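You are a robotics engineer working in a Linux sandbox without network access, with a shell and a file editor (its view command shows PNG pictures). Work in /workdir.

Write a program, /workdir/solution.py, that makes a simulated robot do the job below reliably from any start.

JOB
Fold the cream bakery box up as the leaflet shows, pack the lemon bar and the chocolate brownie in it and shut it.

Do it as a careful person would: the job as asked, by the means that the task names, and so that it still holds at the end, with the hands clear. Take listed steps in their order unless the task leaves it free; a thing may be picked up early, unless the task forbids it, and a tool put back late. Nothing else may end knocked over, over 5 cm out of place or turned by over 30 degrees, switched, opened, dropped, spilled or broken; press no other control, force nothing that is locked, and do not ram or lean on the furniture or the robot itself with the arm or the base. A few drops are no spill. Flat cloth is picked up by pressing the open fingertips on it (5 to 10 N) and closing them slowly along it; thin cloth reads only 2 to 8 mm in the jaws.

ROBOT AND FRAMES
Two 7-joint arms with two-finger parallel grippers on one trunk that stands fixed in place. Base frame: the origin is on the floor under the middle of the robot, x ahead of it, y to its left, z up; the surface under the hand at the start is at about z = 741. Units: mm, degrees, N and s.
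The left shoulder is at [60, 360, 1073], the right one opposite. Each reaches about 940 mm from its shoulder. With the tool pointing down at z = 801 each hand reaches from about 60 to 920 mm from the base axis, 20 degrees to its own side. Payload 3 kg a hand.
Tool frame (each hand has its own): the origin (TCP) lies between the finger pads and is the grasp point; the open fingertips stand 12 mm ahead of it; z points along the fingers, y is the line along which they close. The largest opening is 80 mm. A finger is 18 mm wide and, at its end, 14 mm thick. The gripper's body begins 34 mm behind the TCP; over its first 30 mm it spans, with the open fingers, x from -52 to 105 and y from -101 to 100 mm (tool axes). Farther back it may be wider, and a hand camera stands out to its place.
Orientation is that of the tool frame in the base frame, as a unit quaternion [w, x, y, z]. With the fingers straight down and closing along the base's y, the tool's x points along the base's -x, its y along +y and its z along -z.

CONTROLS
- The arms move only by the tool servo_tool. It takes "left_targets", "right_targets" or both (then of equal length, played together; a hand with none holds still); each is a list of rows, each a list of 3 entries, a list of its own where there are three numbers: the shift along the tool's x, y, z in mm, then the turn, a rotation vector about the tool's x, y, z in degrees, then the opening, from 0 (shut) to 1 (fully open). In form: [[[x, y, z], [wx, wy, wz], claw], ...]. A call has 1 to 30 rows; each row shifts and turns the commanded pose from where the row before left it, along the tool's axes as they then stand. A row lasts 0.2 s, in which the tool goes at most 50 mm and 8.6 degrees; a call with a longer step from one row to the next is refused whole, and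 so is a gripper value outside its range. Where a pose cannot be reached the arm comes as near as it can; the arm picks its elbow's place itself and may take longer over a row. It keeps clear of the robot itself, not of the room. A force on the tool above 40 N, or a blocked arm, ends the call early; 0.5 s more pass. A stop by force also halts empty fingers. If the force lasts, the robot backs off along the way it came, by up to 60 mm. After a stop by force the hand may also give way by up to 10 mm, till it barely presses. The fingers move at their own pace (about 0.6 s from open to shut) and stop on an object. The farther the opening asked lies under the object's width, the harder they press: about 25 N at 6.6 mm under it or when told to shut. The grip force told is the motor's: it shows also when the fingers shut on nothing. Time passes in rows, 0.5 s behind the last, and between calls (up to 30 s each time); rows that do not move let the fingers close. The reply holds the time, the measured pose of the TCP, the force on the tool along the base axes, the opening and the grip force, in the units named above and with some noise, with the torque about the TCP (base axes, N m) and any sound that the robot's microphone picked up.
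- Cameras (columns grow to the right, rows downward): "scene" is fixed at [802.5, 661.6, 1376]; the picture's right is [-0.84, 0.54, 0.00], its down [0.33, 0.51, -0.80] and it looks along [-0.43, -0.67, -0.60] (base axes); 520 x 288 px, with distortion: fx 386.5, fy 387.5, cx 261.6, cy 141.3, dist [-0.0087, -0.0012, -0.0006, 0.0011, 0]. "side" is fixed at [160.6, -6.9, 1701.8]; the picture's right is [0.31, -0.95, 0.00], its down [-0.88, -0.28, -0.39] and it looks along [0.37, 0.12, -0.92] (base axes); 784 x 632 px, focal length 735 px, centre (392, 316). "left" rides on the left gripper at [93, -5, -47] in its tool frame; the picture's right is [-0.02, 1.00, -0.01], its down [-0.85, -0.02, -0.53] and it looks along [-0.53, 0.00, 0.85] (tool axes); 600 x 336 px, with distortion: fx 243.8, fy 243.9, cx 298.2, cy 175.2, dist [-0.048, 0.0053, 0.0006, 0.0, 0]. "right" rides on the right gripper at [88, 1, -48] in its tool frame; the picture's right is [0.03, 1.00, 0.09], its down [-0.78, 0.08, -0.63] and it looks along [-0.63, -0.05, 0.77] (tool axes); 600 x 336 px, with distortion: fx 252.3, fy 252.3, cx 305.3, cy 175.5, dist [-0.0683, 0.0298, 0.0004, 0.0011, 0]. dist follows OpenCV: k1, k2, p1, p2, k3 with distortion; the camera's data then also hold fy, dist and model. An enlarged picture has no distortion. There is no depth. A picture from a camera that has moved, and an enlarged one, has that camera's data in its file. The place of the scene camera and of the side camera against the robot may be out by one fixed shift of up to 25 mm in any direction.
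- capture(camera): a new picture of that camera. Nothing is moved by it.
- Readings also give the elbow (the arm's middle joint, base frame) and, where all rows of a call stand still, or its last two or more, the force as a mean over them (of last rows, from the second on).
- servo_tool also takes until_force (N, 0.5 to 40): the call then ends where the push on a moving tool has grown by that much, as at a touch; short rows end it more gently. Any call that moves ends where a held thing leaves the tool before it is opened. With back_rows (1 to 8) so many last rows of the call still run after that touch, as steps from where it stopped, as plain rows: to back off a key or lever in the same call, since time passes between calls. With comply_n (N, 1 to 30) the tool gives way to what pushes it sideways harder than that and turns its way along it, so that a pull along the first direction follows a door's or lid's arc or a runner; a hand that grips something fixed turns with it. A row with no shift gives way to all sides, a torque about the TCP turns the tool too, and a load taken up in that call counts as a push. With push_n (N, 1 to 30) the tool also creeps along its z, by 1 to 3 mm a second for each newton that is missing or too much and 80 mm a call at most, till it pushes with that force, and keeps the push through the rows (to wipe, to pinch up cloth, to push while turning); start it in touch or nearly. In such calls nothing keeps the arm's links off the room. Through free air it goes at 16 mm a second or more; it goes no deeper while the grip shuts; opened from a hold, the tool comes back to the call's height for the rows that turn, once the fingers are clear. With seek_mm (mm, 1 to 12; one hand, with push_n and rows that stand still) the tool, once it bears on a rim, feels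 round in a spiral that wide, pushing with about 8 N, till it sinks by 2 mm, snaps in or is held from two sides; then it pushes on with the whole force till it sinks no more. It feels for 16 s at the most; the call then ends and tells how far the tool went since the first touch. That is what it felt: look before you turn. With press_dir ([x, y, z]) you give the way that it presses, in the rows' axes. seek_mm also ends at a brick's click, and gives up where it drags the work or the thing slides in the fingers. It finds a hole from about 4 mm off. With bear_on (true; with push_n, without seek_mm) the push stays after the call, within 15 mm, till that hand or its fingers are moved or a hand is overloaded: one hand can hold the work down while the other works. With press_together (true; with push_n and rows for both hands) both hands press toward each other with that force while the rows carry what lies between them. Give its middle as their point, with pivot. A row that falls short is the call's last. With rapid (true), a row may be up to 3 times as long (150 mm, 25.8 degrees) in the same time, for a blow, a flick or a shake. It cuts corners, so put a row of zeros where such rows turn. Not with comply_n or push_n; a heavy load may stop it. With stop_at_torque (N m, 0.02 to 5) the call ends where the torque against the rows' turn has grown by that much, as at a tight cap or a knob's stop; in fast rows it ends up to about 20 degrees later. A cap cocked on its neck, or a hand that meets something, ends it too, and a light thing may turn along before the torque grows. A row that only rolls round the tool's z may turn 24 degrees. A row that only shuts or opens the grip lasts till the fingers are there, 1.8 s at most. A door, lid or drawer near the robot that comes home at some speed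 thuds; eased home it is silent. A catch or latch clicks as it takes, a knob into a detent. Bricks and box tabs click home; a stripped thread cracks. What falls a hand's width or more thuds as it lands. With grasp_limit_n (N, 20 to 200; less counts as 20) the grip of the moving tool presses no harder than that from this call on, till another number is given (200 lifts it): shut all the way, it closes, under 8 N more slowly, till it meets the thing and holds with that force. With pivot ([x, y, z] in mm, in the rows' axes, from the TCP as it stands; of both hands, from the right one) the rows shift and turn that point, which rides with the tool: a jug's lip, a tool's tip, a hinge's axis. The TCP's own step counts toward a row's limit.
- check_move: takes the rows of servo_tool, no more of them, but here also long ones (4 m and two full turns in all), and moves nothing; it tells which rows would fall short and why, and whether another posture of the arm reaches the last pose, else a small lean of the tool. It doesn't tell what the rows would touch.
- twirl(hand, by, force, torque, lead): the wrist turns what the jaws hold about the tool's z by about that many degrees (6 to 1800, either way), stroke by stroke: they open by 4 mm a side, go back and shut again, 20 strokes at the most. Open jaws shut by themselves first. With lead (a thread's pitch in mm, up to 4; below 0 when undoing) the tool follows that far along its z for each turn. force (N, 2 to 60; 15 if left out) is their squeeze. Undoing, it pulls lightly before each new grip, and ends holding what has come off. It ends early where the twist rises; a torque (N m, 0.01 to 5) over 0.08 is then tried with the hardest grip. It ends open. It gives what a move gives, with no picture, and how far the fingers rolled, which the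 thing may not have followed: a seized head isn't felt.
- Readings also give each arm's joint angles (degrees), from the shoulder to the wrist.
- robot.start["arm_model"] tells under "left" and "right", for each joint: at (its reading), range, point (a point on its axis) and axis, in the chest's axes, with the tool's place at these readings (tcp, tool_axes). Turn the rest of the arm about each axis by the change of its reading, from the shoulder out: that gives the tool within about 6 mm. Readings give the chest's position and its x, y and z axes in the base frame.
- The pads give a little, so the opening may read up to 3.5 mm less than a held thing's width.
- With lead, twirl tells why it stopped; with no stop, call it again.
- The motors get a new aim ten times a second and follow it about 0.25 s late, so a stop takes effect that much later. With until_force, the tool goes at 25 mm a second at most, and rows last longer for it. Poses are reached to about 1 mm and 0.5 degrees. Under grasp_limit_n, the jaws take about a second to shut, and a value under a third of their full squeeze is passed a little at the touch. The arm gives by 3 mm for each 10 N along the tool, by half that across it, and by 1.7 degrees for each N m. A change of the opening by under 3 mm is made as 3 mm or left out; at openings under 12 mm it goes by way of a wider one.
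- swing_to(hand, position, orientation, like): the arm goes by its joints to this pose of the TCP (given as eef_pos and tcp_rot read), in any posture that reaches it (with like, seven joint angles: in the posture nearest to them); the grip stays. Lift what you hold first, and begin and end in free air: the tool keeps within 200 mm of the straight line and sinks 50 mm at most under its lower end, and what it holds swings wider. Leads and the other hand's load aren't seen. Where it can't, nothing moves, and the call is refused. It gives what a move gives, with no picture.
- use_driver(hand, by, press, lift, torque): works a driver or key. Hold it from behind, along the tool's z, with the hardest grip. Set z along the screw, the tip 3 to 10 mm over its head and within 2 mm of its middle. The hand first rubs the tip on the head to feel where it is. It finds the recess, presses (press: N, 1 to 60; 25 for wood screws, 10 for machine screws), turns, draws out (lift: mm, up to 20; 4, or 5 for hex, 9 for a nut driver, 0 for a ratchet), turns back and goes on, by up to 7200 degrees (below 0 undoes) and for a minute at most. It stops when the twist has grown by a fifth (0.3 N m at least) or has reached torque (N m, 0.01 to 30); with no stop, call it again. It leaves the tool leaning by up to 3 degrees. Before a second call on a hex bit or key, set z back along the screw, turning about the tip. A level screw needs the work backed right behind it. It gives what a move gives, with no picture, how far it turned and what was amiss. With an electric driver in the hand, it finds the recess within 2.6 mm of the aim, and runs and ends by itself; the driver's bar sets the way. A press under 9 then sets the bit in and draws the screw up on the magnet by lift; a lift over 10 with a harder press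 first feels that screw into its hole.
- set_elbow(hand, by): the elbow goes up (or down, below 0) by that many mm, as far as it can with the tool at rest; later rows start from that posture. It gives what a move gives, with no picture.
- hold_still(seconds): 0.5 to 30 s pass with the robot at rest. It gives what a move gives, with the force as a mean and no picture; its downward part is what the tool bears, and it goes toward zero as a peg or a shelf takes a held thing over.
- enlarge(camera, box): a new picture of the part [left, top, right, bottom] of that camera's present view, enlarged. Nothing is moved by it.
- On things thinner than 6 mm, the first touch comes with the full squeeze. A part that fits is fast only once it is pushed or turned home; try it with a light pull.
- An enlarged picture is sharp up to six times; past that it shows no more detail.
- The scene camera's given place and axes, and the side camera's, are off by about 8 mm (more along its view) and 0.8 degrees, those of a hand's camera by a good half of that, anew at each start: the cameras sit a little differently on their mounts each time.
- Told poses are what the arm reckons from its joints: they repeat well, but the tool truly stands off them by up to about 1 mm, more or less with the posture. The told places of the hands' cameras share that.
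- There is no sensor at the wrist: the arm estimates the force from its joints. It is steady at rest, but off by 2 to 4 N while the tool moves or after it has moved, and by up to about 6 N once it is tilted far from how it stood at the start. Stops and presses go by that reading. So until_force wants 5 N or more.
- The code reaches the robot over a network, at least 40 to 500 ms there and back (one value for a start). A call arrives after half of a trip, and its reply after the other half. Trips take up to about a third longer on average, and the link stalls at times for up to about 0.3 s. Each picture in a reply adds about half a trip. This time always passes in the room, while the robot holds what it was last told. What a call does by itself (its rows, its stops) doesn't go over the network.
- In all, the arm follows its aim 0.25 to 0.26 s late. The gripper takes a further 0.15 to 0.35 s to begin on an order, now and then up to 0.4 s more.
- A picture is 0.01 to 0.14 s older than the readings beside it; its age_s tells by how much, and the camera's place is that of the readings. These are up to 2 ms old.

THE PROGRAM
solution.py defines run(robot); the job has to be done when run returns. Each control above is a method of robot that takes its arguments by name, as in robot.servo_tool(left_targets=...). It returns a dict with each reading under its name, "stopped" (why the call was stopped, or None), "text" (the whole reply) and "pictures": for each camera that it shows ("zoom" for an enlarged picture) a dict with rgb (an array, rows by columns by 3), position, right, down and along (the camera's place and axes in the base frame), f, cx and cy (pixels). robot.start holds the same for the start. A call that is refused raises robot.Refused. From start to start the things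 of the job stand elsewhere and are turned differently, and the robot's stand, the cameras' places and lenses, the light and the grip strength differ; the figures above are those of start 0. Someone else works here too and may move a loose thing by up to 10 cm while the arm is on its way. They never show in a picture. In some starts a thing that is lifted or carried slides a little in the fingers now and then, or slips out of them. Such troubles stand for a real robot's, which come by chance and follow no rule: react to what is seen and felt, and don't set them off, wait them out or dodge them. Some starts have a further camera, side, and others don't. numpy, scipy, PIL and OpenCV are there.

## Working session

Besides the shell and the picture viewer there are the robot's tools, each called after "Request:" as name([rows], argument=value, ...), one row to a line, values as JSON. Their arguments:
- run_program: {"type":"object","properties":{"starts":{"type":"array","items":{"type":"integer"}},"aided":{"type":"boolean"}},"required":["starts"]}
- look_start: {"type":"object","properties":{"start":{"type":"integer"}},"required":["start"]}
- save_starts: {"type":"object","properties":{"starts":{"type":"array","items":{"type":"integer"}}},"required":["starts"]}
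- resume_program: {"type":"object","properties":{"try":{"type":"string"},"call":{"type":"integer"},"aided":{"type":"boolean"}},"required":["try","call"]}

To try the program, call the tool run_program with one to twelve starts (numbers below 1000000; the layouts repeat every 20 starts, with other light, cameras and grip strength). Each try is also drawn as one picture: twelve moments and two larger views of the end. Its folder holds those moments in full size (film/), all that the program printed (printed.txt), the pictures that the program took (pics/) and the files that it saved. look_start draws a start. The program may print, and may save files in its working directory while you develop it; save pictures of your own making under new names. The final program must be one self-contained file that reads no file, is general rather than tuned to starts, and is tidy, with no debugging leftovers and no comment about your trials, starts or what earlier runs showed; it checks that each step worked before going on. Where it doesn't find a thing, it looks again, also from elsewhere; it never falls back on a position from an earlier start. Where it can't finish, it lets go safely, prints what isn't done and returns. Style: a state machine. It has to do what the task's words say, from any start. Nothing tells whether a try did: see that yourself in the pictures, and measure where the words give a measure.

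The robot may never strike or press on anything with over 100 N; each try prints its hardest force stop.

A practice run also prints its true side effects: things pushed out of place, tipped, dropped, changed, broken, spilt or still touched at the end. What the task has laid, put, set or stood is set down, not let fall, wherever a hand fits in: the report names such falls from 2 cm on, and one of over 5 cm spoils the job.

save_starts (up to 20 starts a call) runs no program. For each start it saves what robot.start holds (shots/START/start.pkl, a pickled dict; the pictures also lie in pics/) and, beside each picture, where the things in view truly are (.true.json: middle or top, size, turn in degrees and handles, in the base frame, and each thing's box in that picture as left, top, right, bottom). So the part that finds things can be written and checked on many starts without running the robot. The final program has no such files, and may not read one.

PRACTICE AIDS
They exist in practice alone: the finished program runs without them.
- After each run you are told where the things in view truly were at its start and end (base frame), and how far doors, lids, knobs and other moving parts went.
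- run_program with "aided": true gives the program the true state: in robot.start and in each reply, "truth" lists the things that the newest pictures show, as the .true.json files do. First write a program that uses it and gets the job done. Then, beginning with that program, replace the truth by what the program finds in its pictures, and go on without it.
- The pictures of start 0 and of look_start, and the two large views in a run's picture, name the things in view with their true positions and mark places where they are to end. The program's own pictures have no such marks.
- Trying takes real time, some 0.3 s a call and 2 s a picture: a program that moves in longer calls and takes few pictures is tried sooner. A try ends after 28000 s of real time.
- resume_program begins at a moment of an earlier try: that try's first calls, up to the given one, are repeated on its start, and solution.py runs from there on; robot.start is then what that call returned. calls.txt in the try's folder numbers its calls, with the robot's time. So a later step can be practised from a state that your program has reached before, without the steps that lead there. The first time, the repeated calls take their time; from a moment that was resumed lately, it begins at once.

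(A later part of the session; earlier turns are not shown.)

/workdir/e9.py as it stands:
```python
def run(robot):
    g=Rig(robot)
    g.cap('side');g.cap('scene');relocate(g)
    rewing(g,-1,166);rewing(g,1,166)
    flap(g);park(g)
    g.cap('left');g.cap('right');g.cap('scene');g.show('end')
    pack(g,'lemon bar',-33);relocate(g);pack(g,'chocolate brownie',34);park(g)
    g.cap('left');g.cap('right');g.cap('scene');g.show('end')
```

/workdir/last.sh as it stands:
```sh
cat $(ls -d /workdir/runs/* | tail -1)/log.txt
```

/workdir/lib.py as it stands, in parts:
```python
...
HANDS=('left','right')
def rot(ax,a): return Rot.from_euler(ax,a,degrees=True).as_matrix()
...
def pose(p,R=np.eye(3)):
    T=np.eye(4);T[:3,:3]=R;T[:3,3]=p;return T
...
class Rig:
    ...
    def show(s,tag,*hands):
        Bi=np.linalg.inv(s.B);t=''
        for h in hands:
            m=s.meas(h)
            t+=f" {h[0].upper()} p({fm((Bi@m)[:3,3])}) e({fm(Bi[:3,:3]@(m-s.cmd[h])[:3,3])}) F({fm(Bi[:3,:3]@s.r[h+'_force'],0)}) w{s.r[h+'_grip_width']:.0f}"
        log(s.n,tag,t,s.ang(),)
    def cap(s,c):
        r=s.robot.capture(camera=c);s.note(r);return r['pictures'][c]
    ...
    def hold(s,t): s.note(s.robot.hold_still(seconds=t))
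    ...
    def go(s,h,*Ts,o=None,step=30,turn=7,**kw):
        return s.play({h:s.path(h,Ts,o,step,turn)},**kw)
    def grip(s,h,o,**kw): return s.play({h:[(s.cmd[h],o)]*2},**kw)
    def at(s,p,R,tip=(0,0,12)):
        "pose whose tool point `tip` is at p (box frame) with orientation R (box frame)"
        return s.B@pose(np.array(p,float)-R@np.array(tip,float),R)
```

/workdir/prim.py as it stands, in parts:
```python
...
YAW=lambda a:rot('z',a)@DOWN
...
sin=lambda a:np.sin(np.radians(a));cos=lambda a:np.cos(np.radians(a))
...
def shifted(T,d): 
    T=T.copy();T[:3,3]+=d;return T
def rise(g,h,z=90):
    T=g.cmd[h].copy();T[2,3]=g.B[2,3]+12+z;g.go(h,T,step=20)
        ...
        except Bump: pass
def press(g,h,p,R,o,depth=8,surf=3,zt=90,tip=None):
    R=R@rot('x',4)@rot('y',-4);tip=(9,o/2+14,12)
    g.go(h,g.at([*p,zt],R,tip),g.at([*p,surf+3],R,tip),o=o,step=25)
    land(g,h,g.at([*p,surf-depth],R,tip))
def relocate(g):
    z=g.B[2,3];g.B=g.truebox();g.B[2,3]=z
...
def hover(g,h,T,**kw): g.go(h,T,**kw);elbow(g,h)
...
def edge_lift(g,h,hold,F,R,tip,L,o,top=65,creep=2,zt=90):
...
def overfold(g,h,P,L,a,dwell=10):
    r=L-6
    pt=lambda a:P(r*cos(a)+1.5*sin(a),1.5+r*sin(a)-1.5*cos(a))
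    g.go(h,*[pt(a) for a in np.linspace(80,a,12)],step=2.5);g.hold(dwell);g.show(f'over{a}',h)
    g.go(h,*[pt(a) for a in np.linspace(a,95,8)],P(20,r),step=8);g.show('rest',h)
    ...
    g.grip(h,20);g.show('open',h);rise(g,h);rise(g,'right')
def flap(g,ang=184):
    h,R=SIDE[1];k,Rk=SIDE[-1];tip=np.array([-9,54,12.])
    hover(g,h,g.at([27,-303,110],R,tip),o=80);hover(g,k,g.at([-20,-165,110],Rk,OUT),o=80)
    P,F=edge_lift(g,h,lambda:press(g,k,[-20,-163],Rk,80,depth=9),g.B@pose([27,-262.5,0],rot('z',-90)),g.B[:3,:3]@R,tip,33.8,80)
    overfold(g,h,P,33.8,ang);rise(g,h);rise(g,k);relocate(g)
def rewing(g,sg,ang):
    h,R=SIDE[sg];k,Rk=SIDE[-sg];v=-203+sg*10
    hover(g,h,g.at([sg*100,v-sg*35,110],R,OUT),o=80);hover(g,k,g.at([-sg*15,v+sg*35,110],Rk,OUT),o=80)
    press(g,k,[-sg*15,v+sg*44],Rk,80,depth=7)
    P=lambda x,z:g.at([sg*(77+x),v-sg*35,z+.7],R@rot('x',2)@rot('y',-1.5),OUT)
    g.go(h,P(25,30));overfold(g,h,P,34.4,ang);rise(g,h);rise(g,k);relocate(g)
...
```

```bash
cd /workdir && cat runs/042_start10/log.txt | cut -c1-260; tail -5 runs/042_start10/calls.txt | cut -c1-200; ls runs/042_start10/pics | tail
```

```text
resumed /workdir/runs/041_start10/states.pkl
   elbow right [-35.5, 2.0, 40.0, 155.8, -3.0, 22.5, -31.6] [-19.1, 1.8, 24.0, 155.8, -1.6, 22.6, -32.7]
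221 over166  L p(-103.7,-177.6,25.6) e(-0.3,0.1,1.2) F(-3,-1,2) w79 Ls=89 Rs=89 Rfe=90 Lbe=85 Rbe=85 T=81 I=98 flap=1 Lw=80 Rw=162 box(611,-113,737,-51,t0)
222 rest  L p(-150.4,-177.8,43.5) e(0.2,-0.1,0.6) F(-2,-0,0) w80 Ls=89 Rs=89 Rfe=90 Lbe=85 Rbe=85 I=98 flap=1 Lw=80 Rw=97 box(611,-113,737,-51,t0)
   elbow right [-26.0, 10.8, 22.8, 143.3, -9.3, 27.1, -34.6] [-34.8, 11.7, 31.1, 143.1, -13.6, 27.4, -31.4]
232 over166  R p(103.9,-228.1,25.4) e(0.6,0.2,1.0) F(5,-2,3) w80 Ls=89 Rs=89 Rfe=90 Lbe=85 Rbe=85 T=81 I=98 flap=1 Lw=163 Rw=97 box(611,-115,737,-51,t0)
233 rest  R p(150.5,-228.4,42.9) e(-0.0,-0.1,-0.1) F(-1,-0,0) w80 Ls=89 Rs=89 Rfe=90 Lbe=85 Rbe=85 T=81 I=98 flap=1 Lw=98 Rw=97 box(611,-115,737,-51,t0)
   elbow right [-34.0, -4.9, 33.8, 163.5, 7.6, 20.7, -46.3] [-14.5, -4.3, 13.0, 163.5, 2.4, 20.8, -42.8]
243 edge e3.9  R p(79.7,-304.8,14.0) e(-0.7,-3.9,0.9) F(2,-12,6) w80 Ls=89 Rs=89 Rfe=90 Lbe=85 Rbe=85 T=81 I=98 flap=1 Lw=98 Rw=97 box(612,-115,737,-51,t0)
244 lifted  R p(80.0,-291.1,36.0) e(-0.5,-0.4,0.3) F(-0,-1,-2) w80 Ls=89 Rs=89 Rfe=90 Lbe=85 Rbe=85 T=81 I=98 flap=1 Lw=98 Rw=97 box(613,-113,737,-51,t0)
245 seat  R p(79.9,-307.8,16.3) e(-0.6,0.1,0.5) F(1,-2,1) w80 Ls=89 Rs=89 Rfe=90 Lbe=85 Rbe=85 T=81 I=98 flap=1 Lw=98 Rw=97 box(613,-113,737,-51,t0)
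246 raised  R p(80.4,-286.0,36.7) e(-0.2,-0.3,-0.2) F(0,-2,-1) w80 Ls=89 Rs=89 Rfe=90 Lbe=85 Rbe=85 T=81 I=98 flap=1 Lw=98 Rw=97 box(613,-113,737,-50,t0)
   hinge [  21.9 -265.     0.2]
248 over184  R p(79.9,-243.7,16.4) e(-0.6,-0.4,1.1) F(1,-2,5) w80 Ls=89 Rs=89 Rfe=90 Lbe=85 Rbe=85 T=81 I=98 flap=1 Lw=98 Rw=97 box(613,-113,737,-50,t0)
249 rest  R p(80.1,-290.7,42.2) e(-0.4,0.4,0.1) F(0,1,-0) w80 Ls=89 Rs=89 Rfe=90 Lbe=85 Rbe=85 T=81 I=98 flap=1 Lw=98 Rw=97 box(613,-113,737,-50,t0)
   elbow right [-15.1, 15.9, 18.6, 130.9, -9.1, 34.7, -28.7] [-30.4, 18.1, 33.6, 130.8, -17.5, 35.4, -22.8]
257 end  Ls=89 Rs=89 Rfe=90 Lbe=85 F=89 T=81 I=98 flap=1 Lw=98 box(612,-113,737,-51,t0)
lemon bar 44.0 1.5 45.6 0.2 [-0.5, -0.1, -0.1]
lemon bar 44.0 1.0 44.7 0.0 [-0.6, -0.5, 0.0]
lemon bar 44.0 0.5 44.7 0.1 [-0.6, -0.3, 0.0]
lemon bar 44.0 0.0 43.8 0.3 [-0.4, -0.4, 0.0]
lemon bar 44.0 -0.5 41.7 2.2 [-0.5, -0.2, -0.2]
lemon bar 44.0 -1.0 43.2 1.0 [-0.4, -0.3, -0.5]
lemon bar 44.0 -1.5 43.2 3.6 [-0.6, -0.5, -0.3]
weight -1.3 3.9 {'name': 'lemon bar', 'centre': [460.0, 151.0, 877.0], 'size': [93.0, 44.0, 25.0], 'yaw': 55.0, 'tilt': 0, 'foot_top_z': [864.0, 889.0]}
285 placed  L p(-32.2,-1.7,25.1) e(0.7,0.3,2.1) F(-2,-1,5) w43 Ls=89 Rs=89 Rfe=90 Lbe=85 Rbe=85 F=89 T=81 I=98 Lw=98 Rw=97 box(612,-113,736,-51,t0)
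{'name': 'lemon bar', 'centre': [589.0, -88.0, 750.0], 'size': [93.0, 44.0, 25.0], 'yaw': 39.0, 'tilt': 0, 'foot_top_z': [738.0, 763.0]}
chocolate brownie 44.0 1.5 45.6 0.0 [-1.2, 0.3, -0.3]
chocolate brownie 44.0 1.0 44.7 0.4 [-1.2, 0.1, -0.3]
chocolate brownie 44.0 0.5 44.7 0.1 [-1.0, 0.2, -0.4]
chocolate brownie 44.0 0.0 44.1 2.0 [-1.1, 0.4, -0.2]
chocolate brownie 44.0 -0.5 44.1 2.3 [-1.1, 0.2, 0.0]
   stopped: stopped in row 2 (left hand): the held thing left the tool; the commanded pose is now the measured one
chocolate brownie 44.0 -1.0 42.0 2.1 [-1.5, 0.2, 0.2]
chocolate brownie 44.0 -1.5 42.9 2.6 [-0.9, 0.2, -0.3]
weight -0.30000000000000004 3.1 {'name': 'chocolate brownie', 'centre': [536.0, 123.0, 877.0], 'size': [93.0, 44.0, 25.0], 'yaw': -91.0, 'tilt': 0, 'foot_top_z': [865.0, 889.0]}
317 placed  L p(34.7,-1.8,25.0) e(0.7,0.3,2.0) F(-1,-1,1) w43 Ls=89 Rs=89 Rfe=90 Lbe=85 Rbe=85 F=89 T=81 I=98 Lw=98 Rw=97 box(612,-113,736,-51,t0)
{'name': 'chocolate brownie', 'centre': [632.0, -142.0, 750.0], 'size': [93.0, 44.0, 25.0], 'yaw': -141.0, 'tilt': 0, 'foot_top_z': [738.0, 763.0]}
325 end  Ls=88 Rs=89 Lbe=85 Rbe=85 F=89 T=81 I=98 flap=1 Lw=98 box(613,-114,736,-51,t0)
319 747.8 s servo_tool
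320 748.8 s servo_tool
321 749.1 s capture
322 749.5 s capture
323 749.9 s capture
336_left.json
336_left.png
370_left.json
370_left.png
373_left.json
373_left.png
374_right.json
374_right.png
375_scene.json
375_scene.png
```

View /workdir/runs/042_start10/film.png

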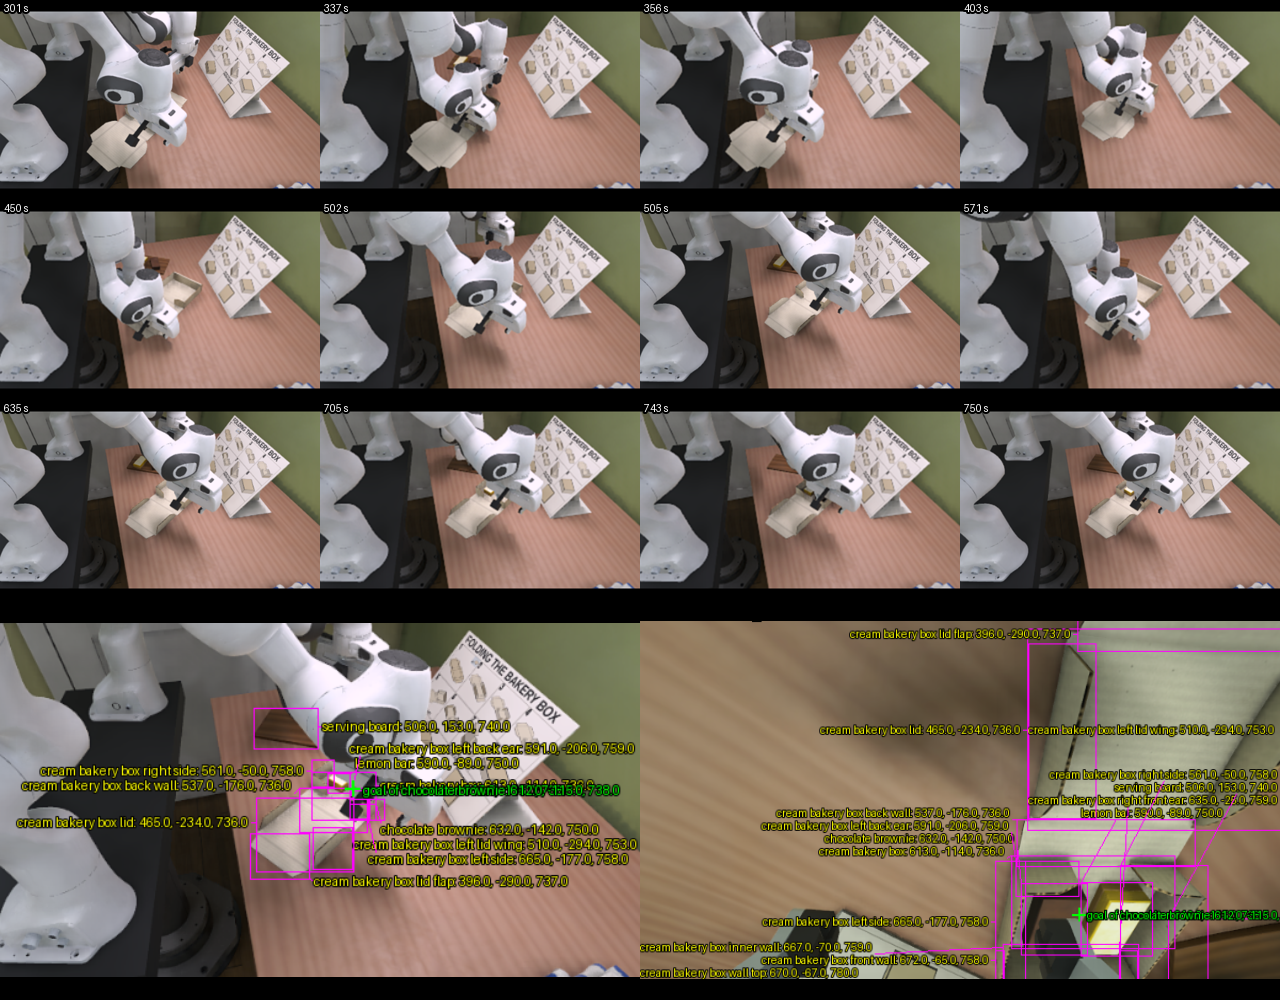

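```bash
cd /workdir && python - <<'E'
s=open('prim.py').read()
s=s.replace("""zt=90,tip=None):
    R=R@rot('x',4)@rot('y',-4);tip=(9,o/2+14,12)""","""zt=90,f=1):
    R=R@rot('x',4*f)@rot('y',-4);tip=(9,f*(o/2+14),12)""")
a=s.index('def flap(');b=s.index('def rewing')
s=s[:a]+'''def flap(g,ang=176):
    h='right';R=YAW(180);tip=np.array([0,-21,12.])
    hover(g,h,g.at([35,-303,110],R,tip),o=14);hover(g,'left',g.at([-35,-170,110],YAW(0)),o=60)
    P,F=edge_lift(g,h,lambda:press(g,'left',[-44,-210],YAW(0),60,depth=9,f=-1),g.B@pose([35,-262.5,0],rot('z',-90)),g.B[:3,:3]@R,tip,33.8,14)
    overfold(g,h,P,33.8,ang);rise(g,h);rise(g,'left');relocate(g)
def lidpt(B,L,s,n=0):
    return np.array([-76.5-42.8*cos(B)-s*cos(B+L)+n*sin(B+L),1.5+42.8*sin(B)+s*sin(B+L)+n*cos(B+L)])
def lidup(g):
    h='right';R=YAW(180)@rot('x',-2)@rot('y',-1.5);tip=np.array([0,-21,12.])
    P=lambda p:g.at([5,*p],R,tip)
    hover(g,'left',g.at([0,72,130],YAW(-90),MID),o=80);press(g,'left',[7,81],YAW(-90),80,depth=4,surf=46.5,zt=100)
    hover(g,h,P([-275,100]),o=14);g.go(h,P([-275,14]),step=20)
    g.go(h,P(lidpt(0,0,143.2-3.5,13)),step=3);g.show('touch',*HANDS)
    for a,b in[(0,10),(10,30),(30,70)]:
        g.go(h,*[P(lidpt(0,L,143.2-3.5,13)) for L in np.linspace(a,b,8)],step=6);g.show(f'lift{b}',h)
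    g.go(h,*[P(lidpt(0,L,143.2-3.5,13)) for L in np.linspace(70,35,6)],P(lidpt(0,30,170,13)),step=12);g.show('rest',h)
'''+s[b:]
open('prim.py','w').write(s)
open('e9.py','w').write('''def run(robot):
    g=Rig(robot)
    g.cap('scene');relocate(g)
    g.go('right',g.at([100,-300,130],YAW(180)))
    flap(g);lidup(g)
    g.cap('left');g.cap('right');g.cap('scene');g.show('end')
''')
E
cat lib.py prim.py e9.py > solution.py
```

```text
(no output)
```

Request:
resume_program(try="042_start10", call=323, aided=true)

```text
start 10: the program ran to its end; ended at 840 s after 33 calls; force stops 0; side effects: bake box roll is still touched; picture: runs/043_start10/film.png
truly, at the start (base frame, mm): cream bakery box middle [472.0, -193.0, 736.0], turned -174.0 degrees; lemon bar middle [460.0, 151.0, 758.0], turned 55.0 degrees; cream bakery box inside top [472.0, -195.0, 738.0], turned -174.0 degrees; chocolate brownie middle [536.0, 123.0, 758.0], turned -91.0 degrees; serving board middle [506.0, 153.0, 740.0], turned -116.0 degrees; cream bakery box back wall middle [481.0, -291.0, 736.0], turned to -0.0 degrees (shut 90.0, open 0.0); cream bakery box left back ear middle [584.0, -281.0, 736.0], turned to 0.0 degrees (shut 90.0, open 0.0); cream bakery box left side middle [574.0, -183.0, 736.0], turned to 0.0 degrees (shut 90.0, open 0.0); cream bakery box right back ear middle [379.0, -301.0, 736.0], turned to 0.0 degrees (shut 90.0, open 0.0); cream bakery box right side middle [369.0, -203.0, 736.0], turned to 0.0 degrees (shut 90.0, open 0.0); cream bakery box lid middle [490.0, -384.0, 736.0], turned to 0.0 degrees (shut 90.0, open 0.0); cream bakery box left lid wing middle [583.0, -378.0, 736.0], turned to 0.0 degrees (shut 90.0, open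 0.0); cream bakery box front wall middle [462.0, -96.0, 736.0], turned to -0.0 degrees (shut 90.0, open 0.0); cream bakery box right lid wing middle [398.0, -396.0, 736.0], turned to 0.0 degrees (shut 90.0, open 0.0); cream bakery box wall top middle [460.0, -71.0, 736.0], turned to -0.0 degrees (shut 90.0, open 0.0); cream bakery box left front ear middle [565.0, -84.0, 736.0], turned to -0.0 degrees (shut 90.0, open 0.0)
truly, at the end (base frame, mm): cream bakery box middle [614.0, -111.0, 736.0], turned 130.0 degrees; lemon bar middle [591.0, -86.0, 750.0], turned 40.0 degrees; cream bakery box inside top [613.0, -112.0, 738.0], turned 130.0 degrees; chocolate brownie middle [633.0, -139.0, 750.0], turned -140.0 degrees; cream bakery box wall top middle [671.0, -64.0, 780.0], turned to 80.8 degrees (shut 90.0, open 0.0); cream bakery box inner wall middle [668.0, -66.0, 759.0], turned to 98.1 degrees (shut 90.0, open 0.0); cream bakery box front wall middle [673.0, -62.0, 758.0], turned to 89.4 degrees (shut 90.0, open 0.0); cream bakery box right side middle [562.0, -48.0, 758.0], turned to 88.6 degrees (shut 90.0, open 0.0); cream bakery box lid flap middle [415.0, -276.0, 753.0], turned to 101.8 degrees (shut 90.0, open 0.0); cream bakery box lid middle [467.0, -233.0, 737.0], turned to 0.0 degrees (shut 90.0, open 0.0); cream bakery box left lid wing middle [513.0, -292.0, 753.0], turned to 97.7 degrees (shut 90.0, open 0.0); cream bakery box right lid wing middle [417.0, -177.0, 753.0], turned to 97.1 degrees (shut 90.0, open 0.0); cream bakery box left side middle [667.0, -174.0, 758.0], turned to 88.5 degrees (shut 90.0, open 0.0); cream bakery box right back ear middle [519.0, -114.0, 758.0], turned to 85.0 degrees (shut 90.0, open 0.0); cream bakery box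 left back ear middle [593.0, -203.0, 759.0], turned to 85.3 degrees (shut 90.0, open 0.0); cream bakery box back wall middle [539.0, -173.0, 736.0], turned to -0.0 degrees (shut 90.0, open 0.0)
truly, parts that move: cream bakery box back wall turns from 90 (shut) to 0 (open) degrees: -0 at the start, -0 to -0 on the way, -0 at the end; cream bakery box left back ear turns from 90 (shut) to 0 (open) degrees: 0 at the start, 0 to 85.3 on the way, 85.3 at the end; cream bakery box left side turns from 90 (shut) to 0 (open) degrees: 0 at the start, 0 to 88.7 on the way, 88.5 at the end; cream bakery box right back ear turns from 90 (shut) to 0 (open) degrees: 0 at the start, 0 to 85 on the way, 85 at the end; cream bakery box right side turns from 90 (shut) to 0 (open) degrees: 0 at the start, 0 to 88.6 on the way, 88.6 at the end; cream bakery box lid turns from 90 (shut) to 0 (open) degrees: 0 at the start, 0 to 0.1 on the way, 0 at the end; cream bakery box left lid wing turns from 90 (shut) to 0 (open) degrees: 0 at the start, 0 to 163.1 on the way, 97.7 at the end; cream bakery box front wall turns from 90 (shut) to 0 (open) degrees: -0 at the start, -0 to 89.4 on the way, 89.4 at the end
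```

```bash
cd /workdir && ./last.sh | sed -E 's/(Ls|Rs|Rfe|Lfe|Lbe|Rbe|T|I|F)=[0-9]+ //g' | cut -c1-260
```

```text
resumed /workdir/runs/042_start10/states.pkl
   elbow right [-36.0, -12.4, 45.8, 169.1, 25.3, 21.4, -143.8] [-4.8, -9.5, 8.6, 170.0, 4.1, 19.4, -129.2]
335 edge e3.5  R p(35.1,-316.4,13.3) e(-0.2,-3.5,1.0) F(3,-12,5) w12 Lw=98 Rw=97 box(613,-114,737,-51,t0)
336 lifted  R p(36.3,-305.4,34.8) e(1.0,-3.6,-0.0) F(5,-11,2) w13 flap=39 Lw=98 Rw=97 box(614,-111,737,-50,t0)
337 seat  R p(35.0,-319.3,15.0) e(-0.3,-0.3,0.1) F(-0,-0,1) w14 flap=16 Lw=98 Rw=97 box(614,-111,737,-50,t0)
338 raised  R p(34.8,-298.5,36.0) e(-0.6,-1.8,-0.0) F(2,-7,0) w14 flap=56 Lw=98 Rw=97 box(614,-111,737,-50,t0)
   hinge [  32.1 -264.8    0.7]
340 over176  R p(35.6,-253.4,20.4) e(0.2,1.2,2.0) F(1,0,4) w14 flap=170 Lw=98 Rw=97 box(614,-110,737,-50,t0)
341 rest  R p(34.7,-301.9,40.8) e(-0.5,0.2,-0.4) F(1,1,-1) w14 flap=102 Lw=98 Rw=97 box(614,-110,737,-50,t0)
   elbow left [15.2, 41.5, 22.7, 90.3, -18.7, 52.3, -95.8] [30.6, 38.7, 4.0, 91.4, -3.3, 49.9, -104.3]
   elbow right [-13.4, -5.6, 24.6, 166.2, 7.2, 21.5, -125.7] [-0.4, -5.2, 10.5, 166.2, 3.4, 21.4, -123.1]
351 touch  L p(-45.4,73.3,62.2) e(0.6,0.3,3.3) F(-2,0,5) w80 R p(4.8,-280.0,27.0) e(-0.5,-0.5,-0.2) F(1,-3,-0) w14 flap=108 Lw=98 Rw=97 box(614,-111,736,-50,t0)
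352 lift10  R p(5.7,-275.3,51.4) e(0.4,-0.1,0.1) F(0,-1,-2) w14 flap=102 Lw=98 Rw=97 box(614,-111,736,-50,t0)
353 lift30  R p(4.9,-254.4,95.7) e(-0.4,-0.1,0.4) F(1,-1,-1) w14 flap=102 Lw=98 Rw=97 box(614,-111,736,-50,t0)
354 lift70  R p(5.2,-176.1,149.7) e(-0.2,-0.7,-0.2) F(-0,-1,0) w14 flap=102 Lw=98 Rw=97 box(614,-111,736,-50,t0)
355 rest  R p(5.4,-280.5,110.6) e(0.1,0.1,0.2) F(1,1,-1) w14 flap=102 Lw=98 Rw=97 box(614,-111,736,-50,t0)
358 end  flap=102 Lw=98 Rw=97 box(614,-111,736,-50,t0)
```

```bash
cd /workdir; tail -22 runs/043_start10/calls.txt | tr '\n' ';'; python - <<'E'
s=open('prim.py').read()
a=s.index('def lidup(');b=s.index('def rewing')
s=s[:a]+'''def lidup(g):
    h='left'
    P=lambda B,n=22.5:g.at([-74.5,*lidpt(B,0,106,n)],rot('x',30-B)@YAW(-90),(0,0,0))
    hover(g,h,P(0,110),o=30);g.go(h,P(0),step=10);g.grip(h,0);g.show('pinched',h)
    for a,b in[(0,45),(45,88)]:
        g.go(h,*[P(B) for B in np.linspace(a,b,12)],step=12);g.show(f'lift{b}',h)
    g.hold(3);g.go(h,*[P(B) for B in np.linspace(88,50,8)],step=20);g.grip(h,30);g.go(h,P(50,80));g.show('rest',h)
def lidshut(g):
    h='left'
    def P(B,L,s=125):
        t=np.clip(90-B-L,0,35);R=rot('x',t)@YAW(-90)@rot('x',2)
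        p=lidpt(B,L,s,-1.5) if t<35 else lidpt(B,L,143.2,-1.5)-(143.2-s)*np.array([-sin(t),cos(t)])
        return g.at([0,*p],R@rot('y',-3),(9,0,12))
    T=P(32,0);back=-g.B[:3,1]*30
    g.go(h,shifted(T,[0,0,110]),shifted(T,back+[0,0,80]),shifted(T,back),T,o=14,step=20)
    for q in[(45,2),(58,10),(68,30),(76,50),(82,66),(85,75),(86,82),(88,87),(90,90),(90,91)]:
        g.go(h,P(*q),step=6 if q[1]<70 else 3,turn=3);g.show(str(q),h)
    g.go(h,P(90,86),step=2);g.show('off',h)
'''+s[b:]
open('prim.py','w').write(s)
open('e9.py','w').write('''def run(robot):
    g=Rig(robot)
    g.cap('scene');relocate(g)
    g.go('right',pose([420,-450,1000],YAW(90)))
    lidup(g);g.cap('scene');relocate(g);lidshut(g)
    g.cap('left');g.cap('right');g.cap('scene');g.show('end')
''')
E
cat lib.py prim.py e9.py > solution.py; echo "cat \$(ls -d /workdir/runs/* | tail -1)/log.txt | sed -E 's/(Ls|Rs|Rfe|Lfe|T|I|F)=[0-9]+ //g' | cut -c1-260" > l2.sh; chmod +x l2.sh
```

```text
335 780.0 s servo_tool;336 784.0 s servo_tool;337 790.1 s servo_tool;338 800.9 s hold_still;339 803.9 s servo_tool;340 805.5 s servo_tool;341 807.5 s servo_tool;342 810.9 s servo_tool;343 812.4 s swing_to;344 814.2 s servo_tool;345 817.0 s servo_tool;346 818.2 s servo_tool;347 819.6 s swing_to;348 821.4 s servo_tool;349 823.4 s servo_tool;350 825.8 s servo_tool;351 829.6 s servo_tool;352 834.7 s servo_tool;353 838.3 s servo_tool;354 838.6 s capture;355 839.0 s capture;356 839.4 s capture;
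```

Request:
resume_program(try="043_start10", call=341, aided=true)

```text
start 10: the program ran to its end; ended at 836 s after 14 calls; force stops 0; side effects: none; picture: runs/044_start10/film.png
truly, at the start (base frame, mm): cream bakery box middle [472.0, -193.0, 736.0], turned -174.0 degrees; lemon bar middle [460.0, 151.0, 758.0], turned 55.0 degrees; cream bakery box inside top [472.0, -195.0, 738.0], turned -174.0 degrees; chocolate brownie middle [536.0, 123.0, 758.0], turned -91.0 degrees; serving board middle [506.0, 153.0, 740.0], turned -116.0 degrees; cream bakery box back wall middle [481.0, -291.0, 736.0], turned to -0.0 degrees (shut 90.0, open 0.0); cream bakery box left back ear middle [584.0, -281.0, 736.0], turned to 0.0 degrees (shut 90.0, open 0.0); cream bakery box left side middle [574.0, -183.0, 736.0], turned to 0.0 degrees (shut 90.0, open 0.0); cream bakery box right back ear middle [379.0, -301.0, 736.0], turned to 0.0 degrees (shut 90.0, open 0.0); cream bakery box right side middle [369.0, -203.0, 736.0], turned to 0.0 degrees (shut 90.0, open 0.0); cream bakery box lid middle [490.0, -384.0, 736.0], turned to 0.0 degrees (shut 90.0, open 0.0); cream bakery box left lid wing middle [583.0, -378.0, 736.0], turned to 0.0 degrees (shut 90.0, open 0.0); cream bakery box front wall middle [462.0, -96.0, 736.0], turned to -0.0 degrees (shut 90.0, open 0.0); cream bakery box right lid wing middle [398.0, -396.0, 736.0], turned to 0.0 degrees (shut 90.0, open 0.0); cream bakery box wall top middle [460.0, -71.0, 736.0], turned to -0.0 degrees (shut 90.0, open 0.0); cream bakery box left front ear middle [565.0, -84.0, 736.0], turned to -0.0 degrees (shut 90.0, open 0.0)
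truly, at the end (base frame, mm): cream bakery box middle [625.0, -102.0, 736.0], turned 131.0 degrees; lemon bar middle [603.0, -77.0, 750.0], turned 41.0 degrees; cream bakery box inside top [624.0, -103.0, 738.0], turned 131.0 degrees; chocolate brownie middle [646.0, -128.0, 750.0], turned -139.0 degrees; cream bakery box lid flap middle [446.0, -256.0, 816.0], turned to 101.6 degrees (shut 90.0, open 0.0); cream bakery box right lid wing middle [439.0, -160.0, 787.0], turned to 90.5 degrees (shut 90.0, open 0.0); cream bakery box lid middle [486.0, -221.0, 771.0], turned to 23.1 degrees (shut 90.0, open 0.0); cream bakery box left lid wing middle [538.0, -275.0, 787.0], turned to 97.7 degrees (shut 90.0, open 0.0); cream bakery box right back ear middle [530.0, -107.0, 758.0], turned to 85.0 degrees (shut 90.0, open 0.0); cream bakery box back wall middle [551.0, -166.0, 738.0], turned to 3.4 degrees (shut 90.0, open 0.0); cream bakery box left back ear middle [606.0, -194.0, 759.0], turned to 85.3 degrees (shut 90.0, open 0.0); cream bakery box right side middle [571.0, -39.0, 758.0], turned to 88.6 degrees (shut 90.0, open 0.0); cream bakery box left side middle [679.0, -164.0, 758.0], turned to 88.5 degrees (shut 90.0, open 0.0); cream bakery box wall top middle [681.0, -53.0, 780.0], turned to 80.8 degrees (shut 90.0, open 0.0); cream bakery box inner wall middle [678.0, -56.0, 759.0], turned to 98.1 degrees (shut 90.0, open 0.0); cream bakery box front wall middle [683.0, -51.0, 758.0], turned to 89.4 degrees (shut 90.0, open 0.0)
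truly, parts that move: cream bakery box back wall turns from 90 (shut) to 0 (open) degrees: -0 at the start, -0 to 19.9 on the way, 3.4 at the end; cream bakery box left back ear turns from 90 (shut) to 0 (open) degrees: 0 at the start, 0 to 85.3 on the way, 85.3 at the end; cream bakery box left side turns from 90 (shut) to 0 (open) degrees: 0 at the start, 0 to 88.5 on the way, 88.5 at the end; cream bakery box right back ear turns from 90 (shut) to 0 (open) degrees: 0 at the start, 0 to 85 on the way, 85 at the end; cream bakery box right side turns from 90 (shut) to 0 (open) degrees: 0 at the start, 0 to 88.6 on the way, 88.6 at the end; cream bakery box lid turns from 90 (shut) to 0 (open) degrees: 0 at the start, 0 to 59.9 on the way, 23.1 at the end; cream bakery box left lid wing turns from 90 (shut) to 0 (open) degrees: 0 at the start, 0 to 97.7 on the way, 97.7 at the end; cream bakery box front wall turns from 90 (shut) to 0 (open) degrees: -0 at the start, -0 to 89.4 on the way, 89.4 at the end
```

```bash
cd /workdir && ./l2.sh
```

```text
resumed /workdir/runs/043_start10/states.pkl
348 pinched  L p(-75.0,-225.7,24.0) e(-0.5,-0.4,0.0) F(0,0,0) w3 Lbe=85 Rbe=85 flap=102 Lw=98 Rw=90 box(615,-111,736,-50,t0)
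349 lift45  L p(-74.0,-166.3,123.4) e(0.5,-0.6,0.8) F(-2,-0,-1) w3 Lbe=85 Rbe=85 B=16 lid=23 flap=102 Lw=98 Rw=90 box(623,-107,744,-50,t6)
350 lift88  L p(-74.0,-58.9,151.2) e(0.5,0.2,0.2) F(-1,-1,-1) w3 Lbe=85 Rbe=85 B=20 lid=60 flap=102 Lw=98 Rw=88 box(644,-95,748,-52,t8)
354 rest  L p(-74.7,-111.7,166.6) e(-0.1,-0.9,-0.3) F(-0,-0,-0) w30 Lbe=85 Rbe=85 B=3 lid=23 flap=102 Lw=98 Rw=90 box(625,-102,736,-49,t0)
   SHORT left [ 82.4 -25.4 -65.8]  | 
356 short  L p(-22.9,-204.0,189.5) e(-23.3,34.5,100.2) F(-0,0,-1) w14 R p(128.0,-383.3,265.5) e(-0.2,-0.3,0.5) F(1,-1,-1) w14 Lbe=85 Rbe=85 B=3 lid=23 flap=102 Lw=98 Rw=90 box(625,-102,736,-49,t0)
[42.4, 40.5, 22.1, 83.3, -32.4, 67.0, -63.4] [-28.0, -26.5, 14.3, 156.0, 8.3, 50.1, -110.6]
every row is in reach
```

```bash
cd /workdir; python - <<'E'
s=open('prim.py').read()
a=s.index('def lidup(');b=s.index('def rewing')
s=s[:a]+'''def lidup(g):
    h='right'
    P=lambda B,n=22.5:g.at([74.5,*lidpt(B,0,96,n)],rot('x',15-B)@YAW(90),(0,0,0))
    hover(g,h,P(0,110),o=30);hover(g,'left',g.at([-60,72,110],YAW(-90),MID),o=80)
    press(g,'left',[-55,81],YAW(-90),80,depth=6,surf=46.5,zt=100)
    g.go(h,P(0),step=10);g.grip(h,0);g.show('pinched',*HANDS)
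    for a,b in[(0,30),(30,65)]:
        g.go(h,*[P(B) for B in np.linspace(a,b,12)],step=12);g.show(f'lift{b}',h)
    g.hold(3);g.go(h,*[P(B) for B in np.linspace(65,32,8)],step=20);g.grip(h,30);g.go(h,P(32,80));g.show('rest',h)
def lidshut(g):
    h='right'
    def P(B,L,d=14):
        p=lidpt(B,L,143.2-d,-1.5) if B+L>=90 else lidpt(B,L,143.2,-1.5)-[0,d]
        return g.at([15,*p],YAW(90)@rot('x',2)@rot('y',2),(-9,0,12))
    T=P(17,0);back=-g.B[:3,1]*12
    g.go(h,shifted(T,[0,0,110]),shifted(T,back+[0,0,80]),shifted(T,back),T,o=14,step=20)
    for q in[(25,1),(30,6),(40,10),(50,12),(62,14),(75,16),(82,30),(85,42),(85,60),(85,72),(86,80),(88,86),(90,90),(90,92)]:
        g.go(h,P(*q),step=6 if q[1]<70 else 3,turn=3);g.show(str(q),h)
        if q[1]==42: rise(g,'left',70);g.go('left',g.at([-230,130,90],YAW(-90)))
    g.go(h,P(90,86),step=2);g.show('off',h)
'''+s[b:]
open('prim.py','w').write(s)
open('e9.py','w').write('''def run(robot):
    g=Rig(robot)
    g.cap('scene');relocate(g)
    g.go('left',g.at([-150,100,120],YAW(-90)))
    lidup(g);lidshut(g)
    g.cap('left');g.cap('right');g.cap('scene');g.show('end')
''')
E
cat lib.py prim.py e9.py > solution.py
```

```text
(no output)
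```

Request:
resume_program(try="043_start10", call=341, aided=true)

```text
start 10: the program ran to its end; ended at 884 s after 36 calls; force stops 0; side effects: bake box lid is still touched; picture: runs/045_start10/film.png
truly, at the start (base frame, mm): cream bakery box middle [472.0, -193.0, 736.0], turned -174.0 degrees; lemon bar middle [460.0, 151.0, 758.0], turned 55.0 degrees; cream bakery box inside top [472.0, -195.0, 738.0], turned -174.0 degrees; chocolate brownie middle [536.0, 123.0, 758.0], turned -91.0 degrees; serving board middle [506.0, 153.0, 740.0], turned -116.0 degrees; cream bakery box back wall middle [481.0, -291.0, 736.0], turned to -0.0 degrees (shut 90.0, open 0.0); cream bakery box left back ear middle [584.0, -281.0, 736.0], turned to 0.0 degrees (shut 90.0, open 0.0); cream bakery box left side middle [574.0, -183.0, 736.0], turned to 0.0 degrees (shut 90.0, open 0.0); cream bakery box right back ear middle [379.0, -301.0, 736.0], turned to 0.0 degrees (shut 90.0, open 0.0); cream bakery box right side middle [369.0, -203.0, 736.0], turned to 0.0 degrees (shut 90.0, open 0.0); cream bakery box lid middle [490.0, -384.0, 736.0], turned to 0.0 degrees (shut 90.0, open 0.0); cream bakery box left lid wing middle [583.0, -378.0, 736.0], turned to 0.0 degrees (shut 90.0, open 0.0); cream bakery box front wall middle [462.0, -96.0, 736.0], turned to -0.0 degrees (shut 90.0, open 0.0); cream bakery box right lid wing middle [398.0, -396.0, 736.0], turned to 0.0 degrees (shut 90.0, open 0.0); cream bakery box wall top middle [460.0, -71.0, 736.0], turned to -0.0 degrees (shut 90.0, open 0.0); cream bakery box left front ear middle [565.0, -84.0, 736.0], turned to -0.0 degrees (shut 90.0, open 0.0)
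truly, at the end (base frame, mm): cream bakery box middle [616.0, -109.0, 736.0], turned 129.0 degrees; lemon bar middle [594.0, -85.0, 750.0], turned 39.0 degrees; cream bakery box inside top [615.0, -110.0, 738.0], turned 129.0 degrees; chocolate brownie middle [635.0, -137.0, 750.0], turned -141.0 degrees; cream bakery box lid flap middle [665.0, -69.0, 772.0], turned to 101.6 degrees (shut 90.0, open 0.0); cream bakery box wall top middle [673.0, -63.0, 780.0], turned to 83.4 degrees (shut 90.0, open 0.0); cream bakery box lid middle [612.0, -113.0, 784.0], turned to 86.2 degrees (shut 90.0, open 0.0); cream bakery box inner wall middle [670.0, -65.0, 759.0], turned to 95.6 degrees (shut 90.0, open 0.0); cream bakery box front wall middle [676.0, -61.0, 758.0], turned to 89.3 degrees (shut 90.0, open 0.0); cream bakery box left lid wing middle [664.0, -170.0, 768.0], turned to 90.2 degrees (shut 90.0, open 0.0); cream bakery box right front ear middle [638.0, -20.0, 758.0], turned to 89.5 degrees (shut 90.0, open 0.0); cream bakery box left side middle [668.0, -172.0, 758.0], turned to 89.3 degrees (shut 90.0, open 0.0); cream bakery box right lid wing middle [568.0, -52.0, 768.0], turned to 97.1 degrees (shut 90.0, open 0.0); serving board middle [506.0, 153.0, 740.0], turned -116.0 degrees; cream bakery box right side middle [564.0, -46.0, 758.0], turned to 89.3 degrees (shut 90.0, open 0.0); cream bakery box back wall middle [557.0, -158.0, 758.0], turned to 89.8 degrees (shut 90.0, open 0.0)
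truly, parts that move: cream bakery box back wall turns from 90 (shut) to 0 (open) degrees: -0 at the start, -0 to 90.6 on the way, 89.8 at the end; cream bakery box left back ear turns from 90 (shut) to 0 (open) degrees: 0 at the start, 0 to 90.1 on the way, 89.5 at the end; cream bakery box left side turns from 90 (shut) to 0 (open) degrees: 0 at the start, 0 to 89.3 on the way, 89.3 at the end; cream bakery box right back ear turns from 90 (shut) to 0 (open) degrees: 0 at the start, 0 to 90.1 on the way, 89.5 at the end; cream bakery box right side turns from 90 (shut) to 0 (open) degrees: 0 at the start, 0 to 89.3 on the way, 89.3 at the end; cream bakery box lid turns from 90 (shut) to 0 (open) degrees: 0 at the start, -1.1 to 91.8 on the way, 86.2 at the end; cream bakery box left lid wing turns from 90 (shut) to 0 (open) degrees: 0 at the start, 0 to 97.7 on the way, 90.2 at the end; cream bakery box front wall turns from 90 (shut) to 0 (open) degrees: -0 at the start, -0 to 89.3 on the way, 89.3 at the end
```

```bash
cd /workdir && ./l2.sh
```

```text
resumed /workdir/runs/044_start10/states.pkl
   elbow left [11.4, 34.3, 22.5, 106.2, -18.4, 43.5, -96.1] [26.2, 32.0, 6.6, 106.7, -5.1, 41.7, -104.5]
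353 pinched  L p(-107.4,73.2,61.8) e(0.6,0.3,5.0) F(-4,-1,8) w79 R p(74.3,-216.0,23.8) e(-0.2,-0.6,-0.2) F(1,-1,0) w3 Lbe=85 Rbe=85 flap=102 Lw=90 Rw=97 box(614,-111,736,-50,t0)
354 lift30  R p(75.0,-186.9,89.9) e(0.6,-1.4,-0.5) F(3,-6,-2) w3 Lbe=85 Rbe=85 B=20 lid=9 flap=102 Lw=90 Rw=97 box(615,-110,739,-50,t2)
355 lift65  R p(74.1,-115.6,137.5) e(-0.4,-0.9,0.7) F(2,-5,-2) w3 Lbe=87 Rbe=87 B=61 lid=4 flap=102 Lw=91 Rw=97 box(614,-110,737,-51,t1)
359 rest  R p(73.8,-152.1,142.8) e(-0.8,-0.3,-0.1) F(1,0,-1) w30 Lbe=86 Rbe=85 B=26 flap=102 Lw=90 Rw=97 box(614,-110,736,-51,t0)
361 (25, 1)  R p(14.0,-253.5,79.7) e(-0.6,-0.3,0.4) F(1,-1,-2) w14 Lbe=86 Rbe=85 B=26 lid=-1 flap=102 Lw=90 Rw=97 box(614,-111,736,-51,t0)
362 (30, 6)  R p(14.6,-239.6,104.0) e(0.0,-0.8,-0.1) F(-0,-1,0) w14 Lbe=86 Rbe=85 B=33 lid=1 flap=102 Lw=90 Rw=97 box(615,-111,736,-51,t0)
363 (40, 10)  R p(14.4,-211.0,136.7) e(-0.2,-0.0,0.6) F(0,-2,-1) w14 Lbe=86 Rbe=85 B=44 lid=4 flap=102 Lw=90 Rw=97 box(615,-111,736,-51,t0)
364 (50, 12)  R p(14.4,-181.1,158.6) e(-0.2,0.0,0.3) F(0,-2,-1) w14 Lbe=86 Rbe=86 B=54 lid=7 flap=102 Lw=90 Rw=97 box(615,-111,736,-51,t0)
365 (62, 14)  R p(14.1,-141.2,176.3) e(-0.4,0.1,0.1) F(-1,-3,-0) w14 Lbe=87 Rbe=87 B=66 lid=9 flap=102 Lw=90 Rw=97 box(615,-111,736,-51,t0)
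366 (75, 16)  R p(14.3,-94.9,184.4) e(-0.2,0.4,0.0) F(0,-3,0) w14 Lbe=89 Rbe=89 B=80 lid=9 flap=102 Lw=90 Rw=97 box(615,-111,736,-51,t0)
367 (82, 30)  R p(14.6,-44.5,176.6) e(0.1,-0.5,0.0) F(-1,-2,0) w14 Lbe=90 Rbe=90 B=91 lid=18 flap=102 Lw=90 Rw=97 box(615,-111,736,-51,t0)
368 (85, 42)  R p(14.2,-12.6,160.4) e(-0.3,-0.3,-0.1) F(0,-2,2) w14 Lbe=90 Rbe=90 B=91 lid=34 flap=102 Lw=90 Rw=97 box(615,-111,736,-51,t0)
371 (85, 60)  R p(14.8,16.3,131.5) e(0.2,0.2,-0.3) F(0,-2,2) w14 Lbe=90 Rbe=90 B=91 lid=53 flap=102 Lw=90 Rw=97 box(616,-110,736,-51,t0)
372 (85, 72)  R p(14.4,28.9,108.3) e(-0.3,-0.6,0.0) F(-0,-1,3) w14 Lbe=90 Rbe=90 B=91 lid=65 flap=102 Lw=90 Rw=97 box(616,-109,736,-51,t0)
373 (86, 80)  R p(14.4,36.7,89.6) e(-0.2,-0.2,0.4) F(-0,-0,2) w14 Lbe=90 Rbe=90 B=91 lid=75 flap=102 Lw=90 Rw=97 box(616,-109,736,-51,t0)
374 (88, 86)  R p(14.7,41.3,72.3) e(0.2,-0.4,0.7) F(1,-1,1) w14 Lbe=90 Rbe=90 B=90 lid=83 flap=102 Lw=90 Rw=97 box(616,-109,736,-51,t0)
375 (90, 90)  R p(14.4,43.9,58.8) e(-0.2,-0.2,0.7) F(0,-1,2) w14 Lbe=90 Rbe=90 B=90 lid=90 flap=102 Lw=90 Rw=97 box(616,-109,736,-51,t0)
376 (90, 92)  R p(14.4,43.9,53.8) e(-0.2,-0.2,0.2) F(-1,-1,3) w14 Lbe=90 Rbe=90 B=91 lid=92 flap=102 Lw=90 Rw=97 box(616,-109,736,-51,t0)
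377 off  R p(14.6,43.5,67.7) e(-0.0,-0.2,0.6) F(-0,-1,-1) w14 Lbe=90 Rbe=90 B=90 lid=86 flap=102 Lw=90 Rw=97 box(616,-109,736,-51,t0)
380 end  B=90 lid=86 flap=102 Lw=90 Rw=97 box(616,-109,736,-51,t0)
```

```bash
cd /workdir; cat > e9.py <<'E'
def run(robot):
    g=Rig(robot);h='right'
    g.cap('scene');relocate(g)
    P=lambda v,z,u=0:g.at([u,v,z],YAW(90)@rot('x',2)@rot('y',2),(-9,0,12))
    for z in (44,40,36,33,30):
        g.go(h,P(60,z),step=1.5);g.show(f'z{z}',h)
    g.hold(30)
    for z in (40,48,56,70,100):
        g.go(h,P(60-max(0,z-60)/2,z),step=3);g.show(f'z{z}',h)
    g.go(h,P(20,150),P(20,190),step=10);g.show('free',h)
    g.cap('left');g.cap('right');g.cap('scene');g.show('end')
E
cat lib.py prim.py e9.py > solution.py; tail -1 runs/045_start10/calls.txt
```

```text
377 883.6 s capture
```

Request:
resume_program(try="045_start10", call=374, aided=true)

```text
start 10: the program ran to its end; ended at 936 s after 16 calls; force stops 0; side effects: none; picture: runs/046_start10/film.png
truly, at the start (base frame, mm): cream bakery box middle [472.0, -193.0, 736.0], turned -174.0 degrees; lemon bar middle [460.0, 151.0, 758.0], turned 55.0 degrees; cream bakery box inside top [472.0, -195.0, 738.0], turned -174.0 degrees; chocolate brownie middle [536.0, 123.0, 758.0], turned -91.0 degrees; serving board middle [506.0, 153.0, 740.0], turned -116.0 degrees; cream bakery box back wall middle [481.0, -291.0, 736.0], turned to -0.0 degrees (shut 90.0, open 0.0); cream bakery box left back ear middle [584.0, -281.0, 736.0], turned to 0.0 degrees (shut 90.0, open 0.0); cream bakery box left side middle [574.0, -183.0, 736.0], turned to 0.0 degrees (shut 90.0, open 0.0); cream bakery box right back ear middle [379.0, -301.0, 736.0], turned to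 0.0 degrees (shut 90.0, open 0.0); cream bakery box right side middle [369.0, -203.0, 736.0], turned to 0.0 degrees (shut 90.0, open 0.0); cream bakery box lid middle [490.0, -384.0, 736.0], turned to 0.0 degrees (shut 90.0, open 0.0); cream bakery box left lid wing middle [583.0, -378.0, 736.0], turned to 0.0 degrees (shut 90.0, open 0.0); cream bakery box front wall middle [462.0, -96.0, 736.0], turned to -0.0 degrees (shut 90.0, open 0.0); cream bakery box right lid wing middle [398.0, -396.0, 736.0], turned to 0.0 degrees (shut 90.0, open 0.0); cream bakery box wall top middle [460.0, -71.0, 736.0], turned to -0.0 degrees (shut 90.0, open 0.0); cream bakery box left front ear middle [565.0, -84.0, 736.0], turned to -0.0 degrees (shut 90.0, open 0.0)
truly, at the end (base frame, mm): cream bakery box middle [616.0, -109.0, 736.0], turned 129.0 degrees; lemon bar middle [594.0, -84.0, 750.0], turned 39.0 degrees; cream bakery box inside top [615.0, -110.0, 738.0], turned 129.0 degrees; chocolate brownie middle [635.0, -137.0, 750.0], turned -141.0 degrees; cream bakery box lid flap middle [583.0, -136.0, 898.0], turned to 101.6 degrees (shut 90.0, open 0.0); serving board middle [506.0, 153.0, 740.0], turned -116.0 degrees; cream bakery box lid middle [554.0, -160.0, 838.0], turned to 56.3 degrees (shut 90.0, open 0.0); cream bakery box right lid wing middle [519.0, -91.0, 836.0], turned to 97.0 degrees (shut 90.0, open 0.0); cream bakery box left lid wing middle [615.0, -209.0, 836.0], turned to 90.2 degrees (shut 90.0, open 0.0); cream bakery box wall top middle [673.0, -62.0, 780.0], turned to 83.4 degrees (shut 90.0, open 0.0); cream bakery box inner wall middle [670.0, -64.0, 759.0], turned to 95.6 degrees (shut 90.0, open 0.0); cream bakery box front wall middle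 [676.0, -60.0, 758.0], turned to 89.3 degrees (shut 90.0, open 0.0); cream bakery box left side middle [668.0, -172.0, 758.0], turned to 89.5 degrees (shut 90.0, open 0.0); cream bakery box right side middle [565.0, -45.0, 758.0], turned to 89.5 degrees (shut 90.0, open 0.0); cream bakery box right front ear middle [639.0, -20.0, 758.0], turned to 89.5 degrees (shut 90.0, open 0.0); cream bakery box left back ear middle [595.0, -200.0, 758.0], turned to 86.5 degrees (shut 90.0, open 0.0)
truly, parts that move: cream bakery box back wall turns from 90 (shut) to 0 (open) degrees: -0 at the start, -0 to 90.7 on the way, 52 at the end; cream bakery box left back ear turns from 90 (shut) to 0 (open) degrees: 0 at the start, 0 to 90.4 on the way, 86.5 at the end; cream bakery box left side turns from 90 (shut) to 0 (open) degrees: 0 at the start, 0 to 89.5 on the way, 89.5 at the end; cream bakery box right back ear turns from 90 (shut) to 0 (open) degrees: 0 at the start, 0 to 90.3 on the way, 86.5 at the end; cream bakery box right side turns from 90 (shut) to 0 (open) degrees: 0 at the start, 0 to 89.5 on the way, 89.5 at the end; cream bakery box lid turns from 90 (shut) to 0 (open) degrees: 0 at the start, -1.1 to 92.8 on the way, 56.3 at the end; cream bakery box left lid wing turns from 90 (shut) to 0 (open) degrees: 0 at the start, 0 to 97.7 on the way, 90.2 at the end; cream bakery box front wall turns from 90 (shut) to 0 (open) degrees: -0 at the start, -0 to 89.3 on the way, 89.3 at the end
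```

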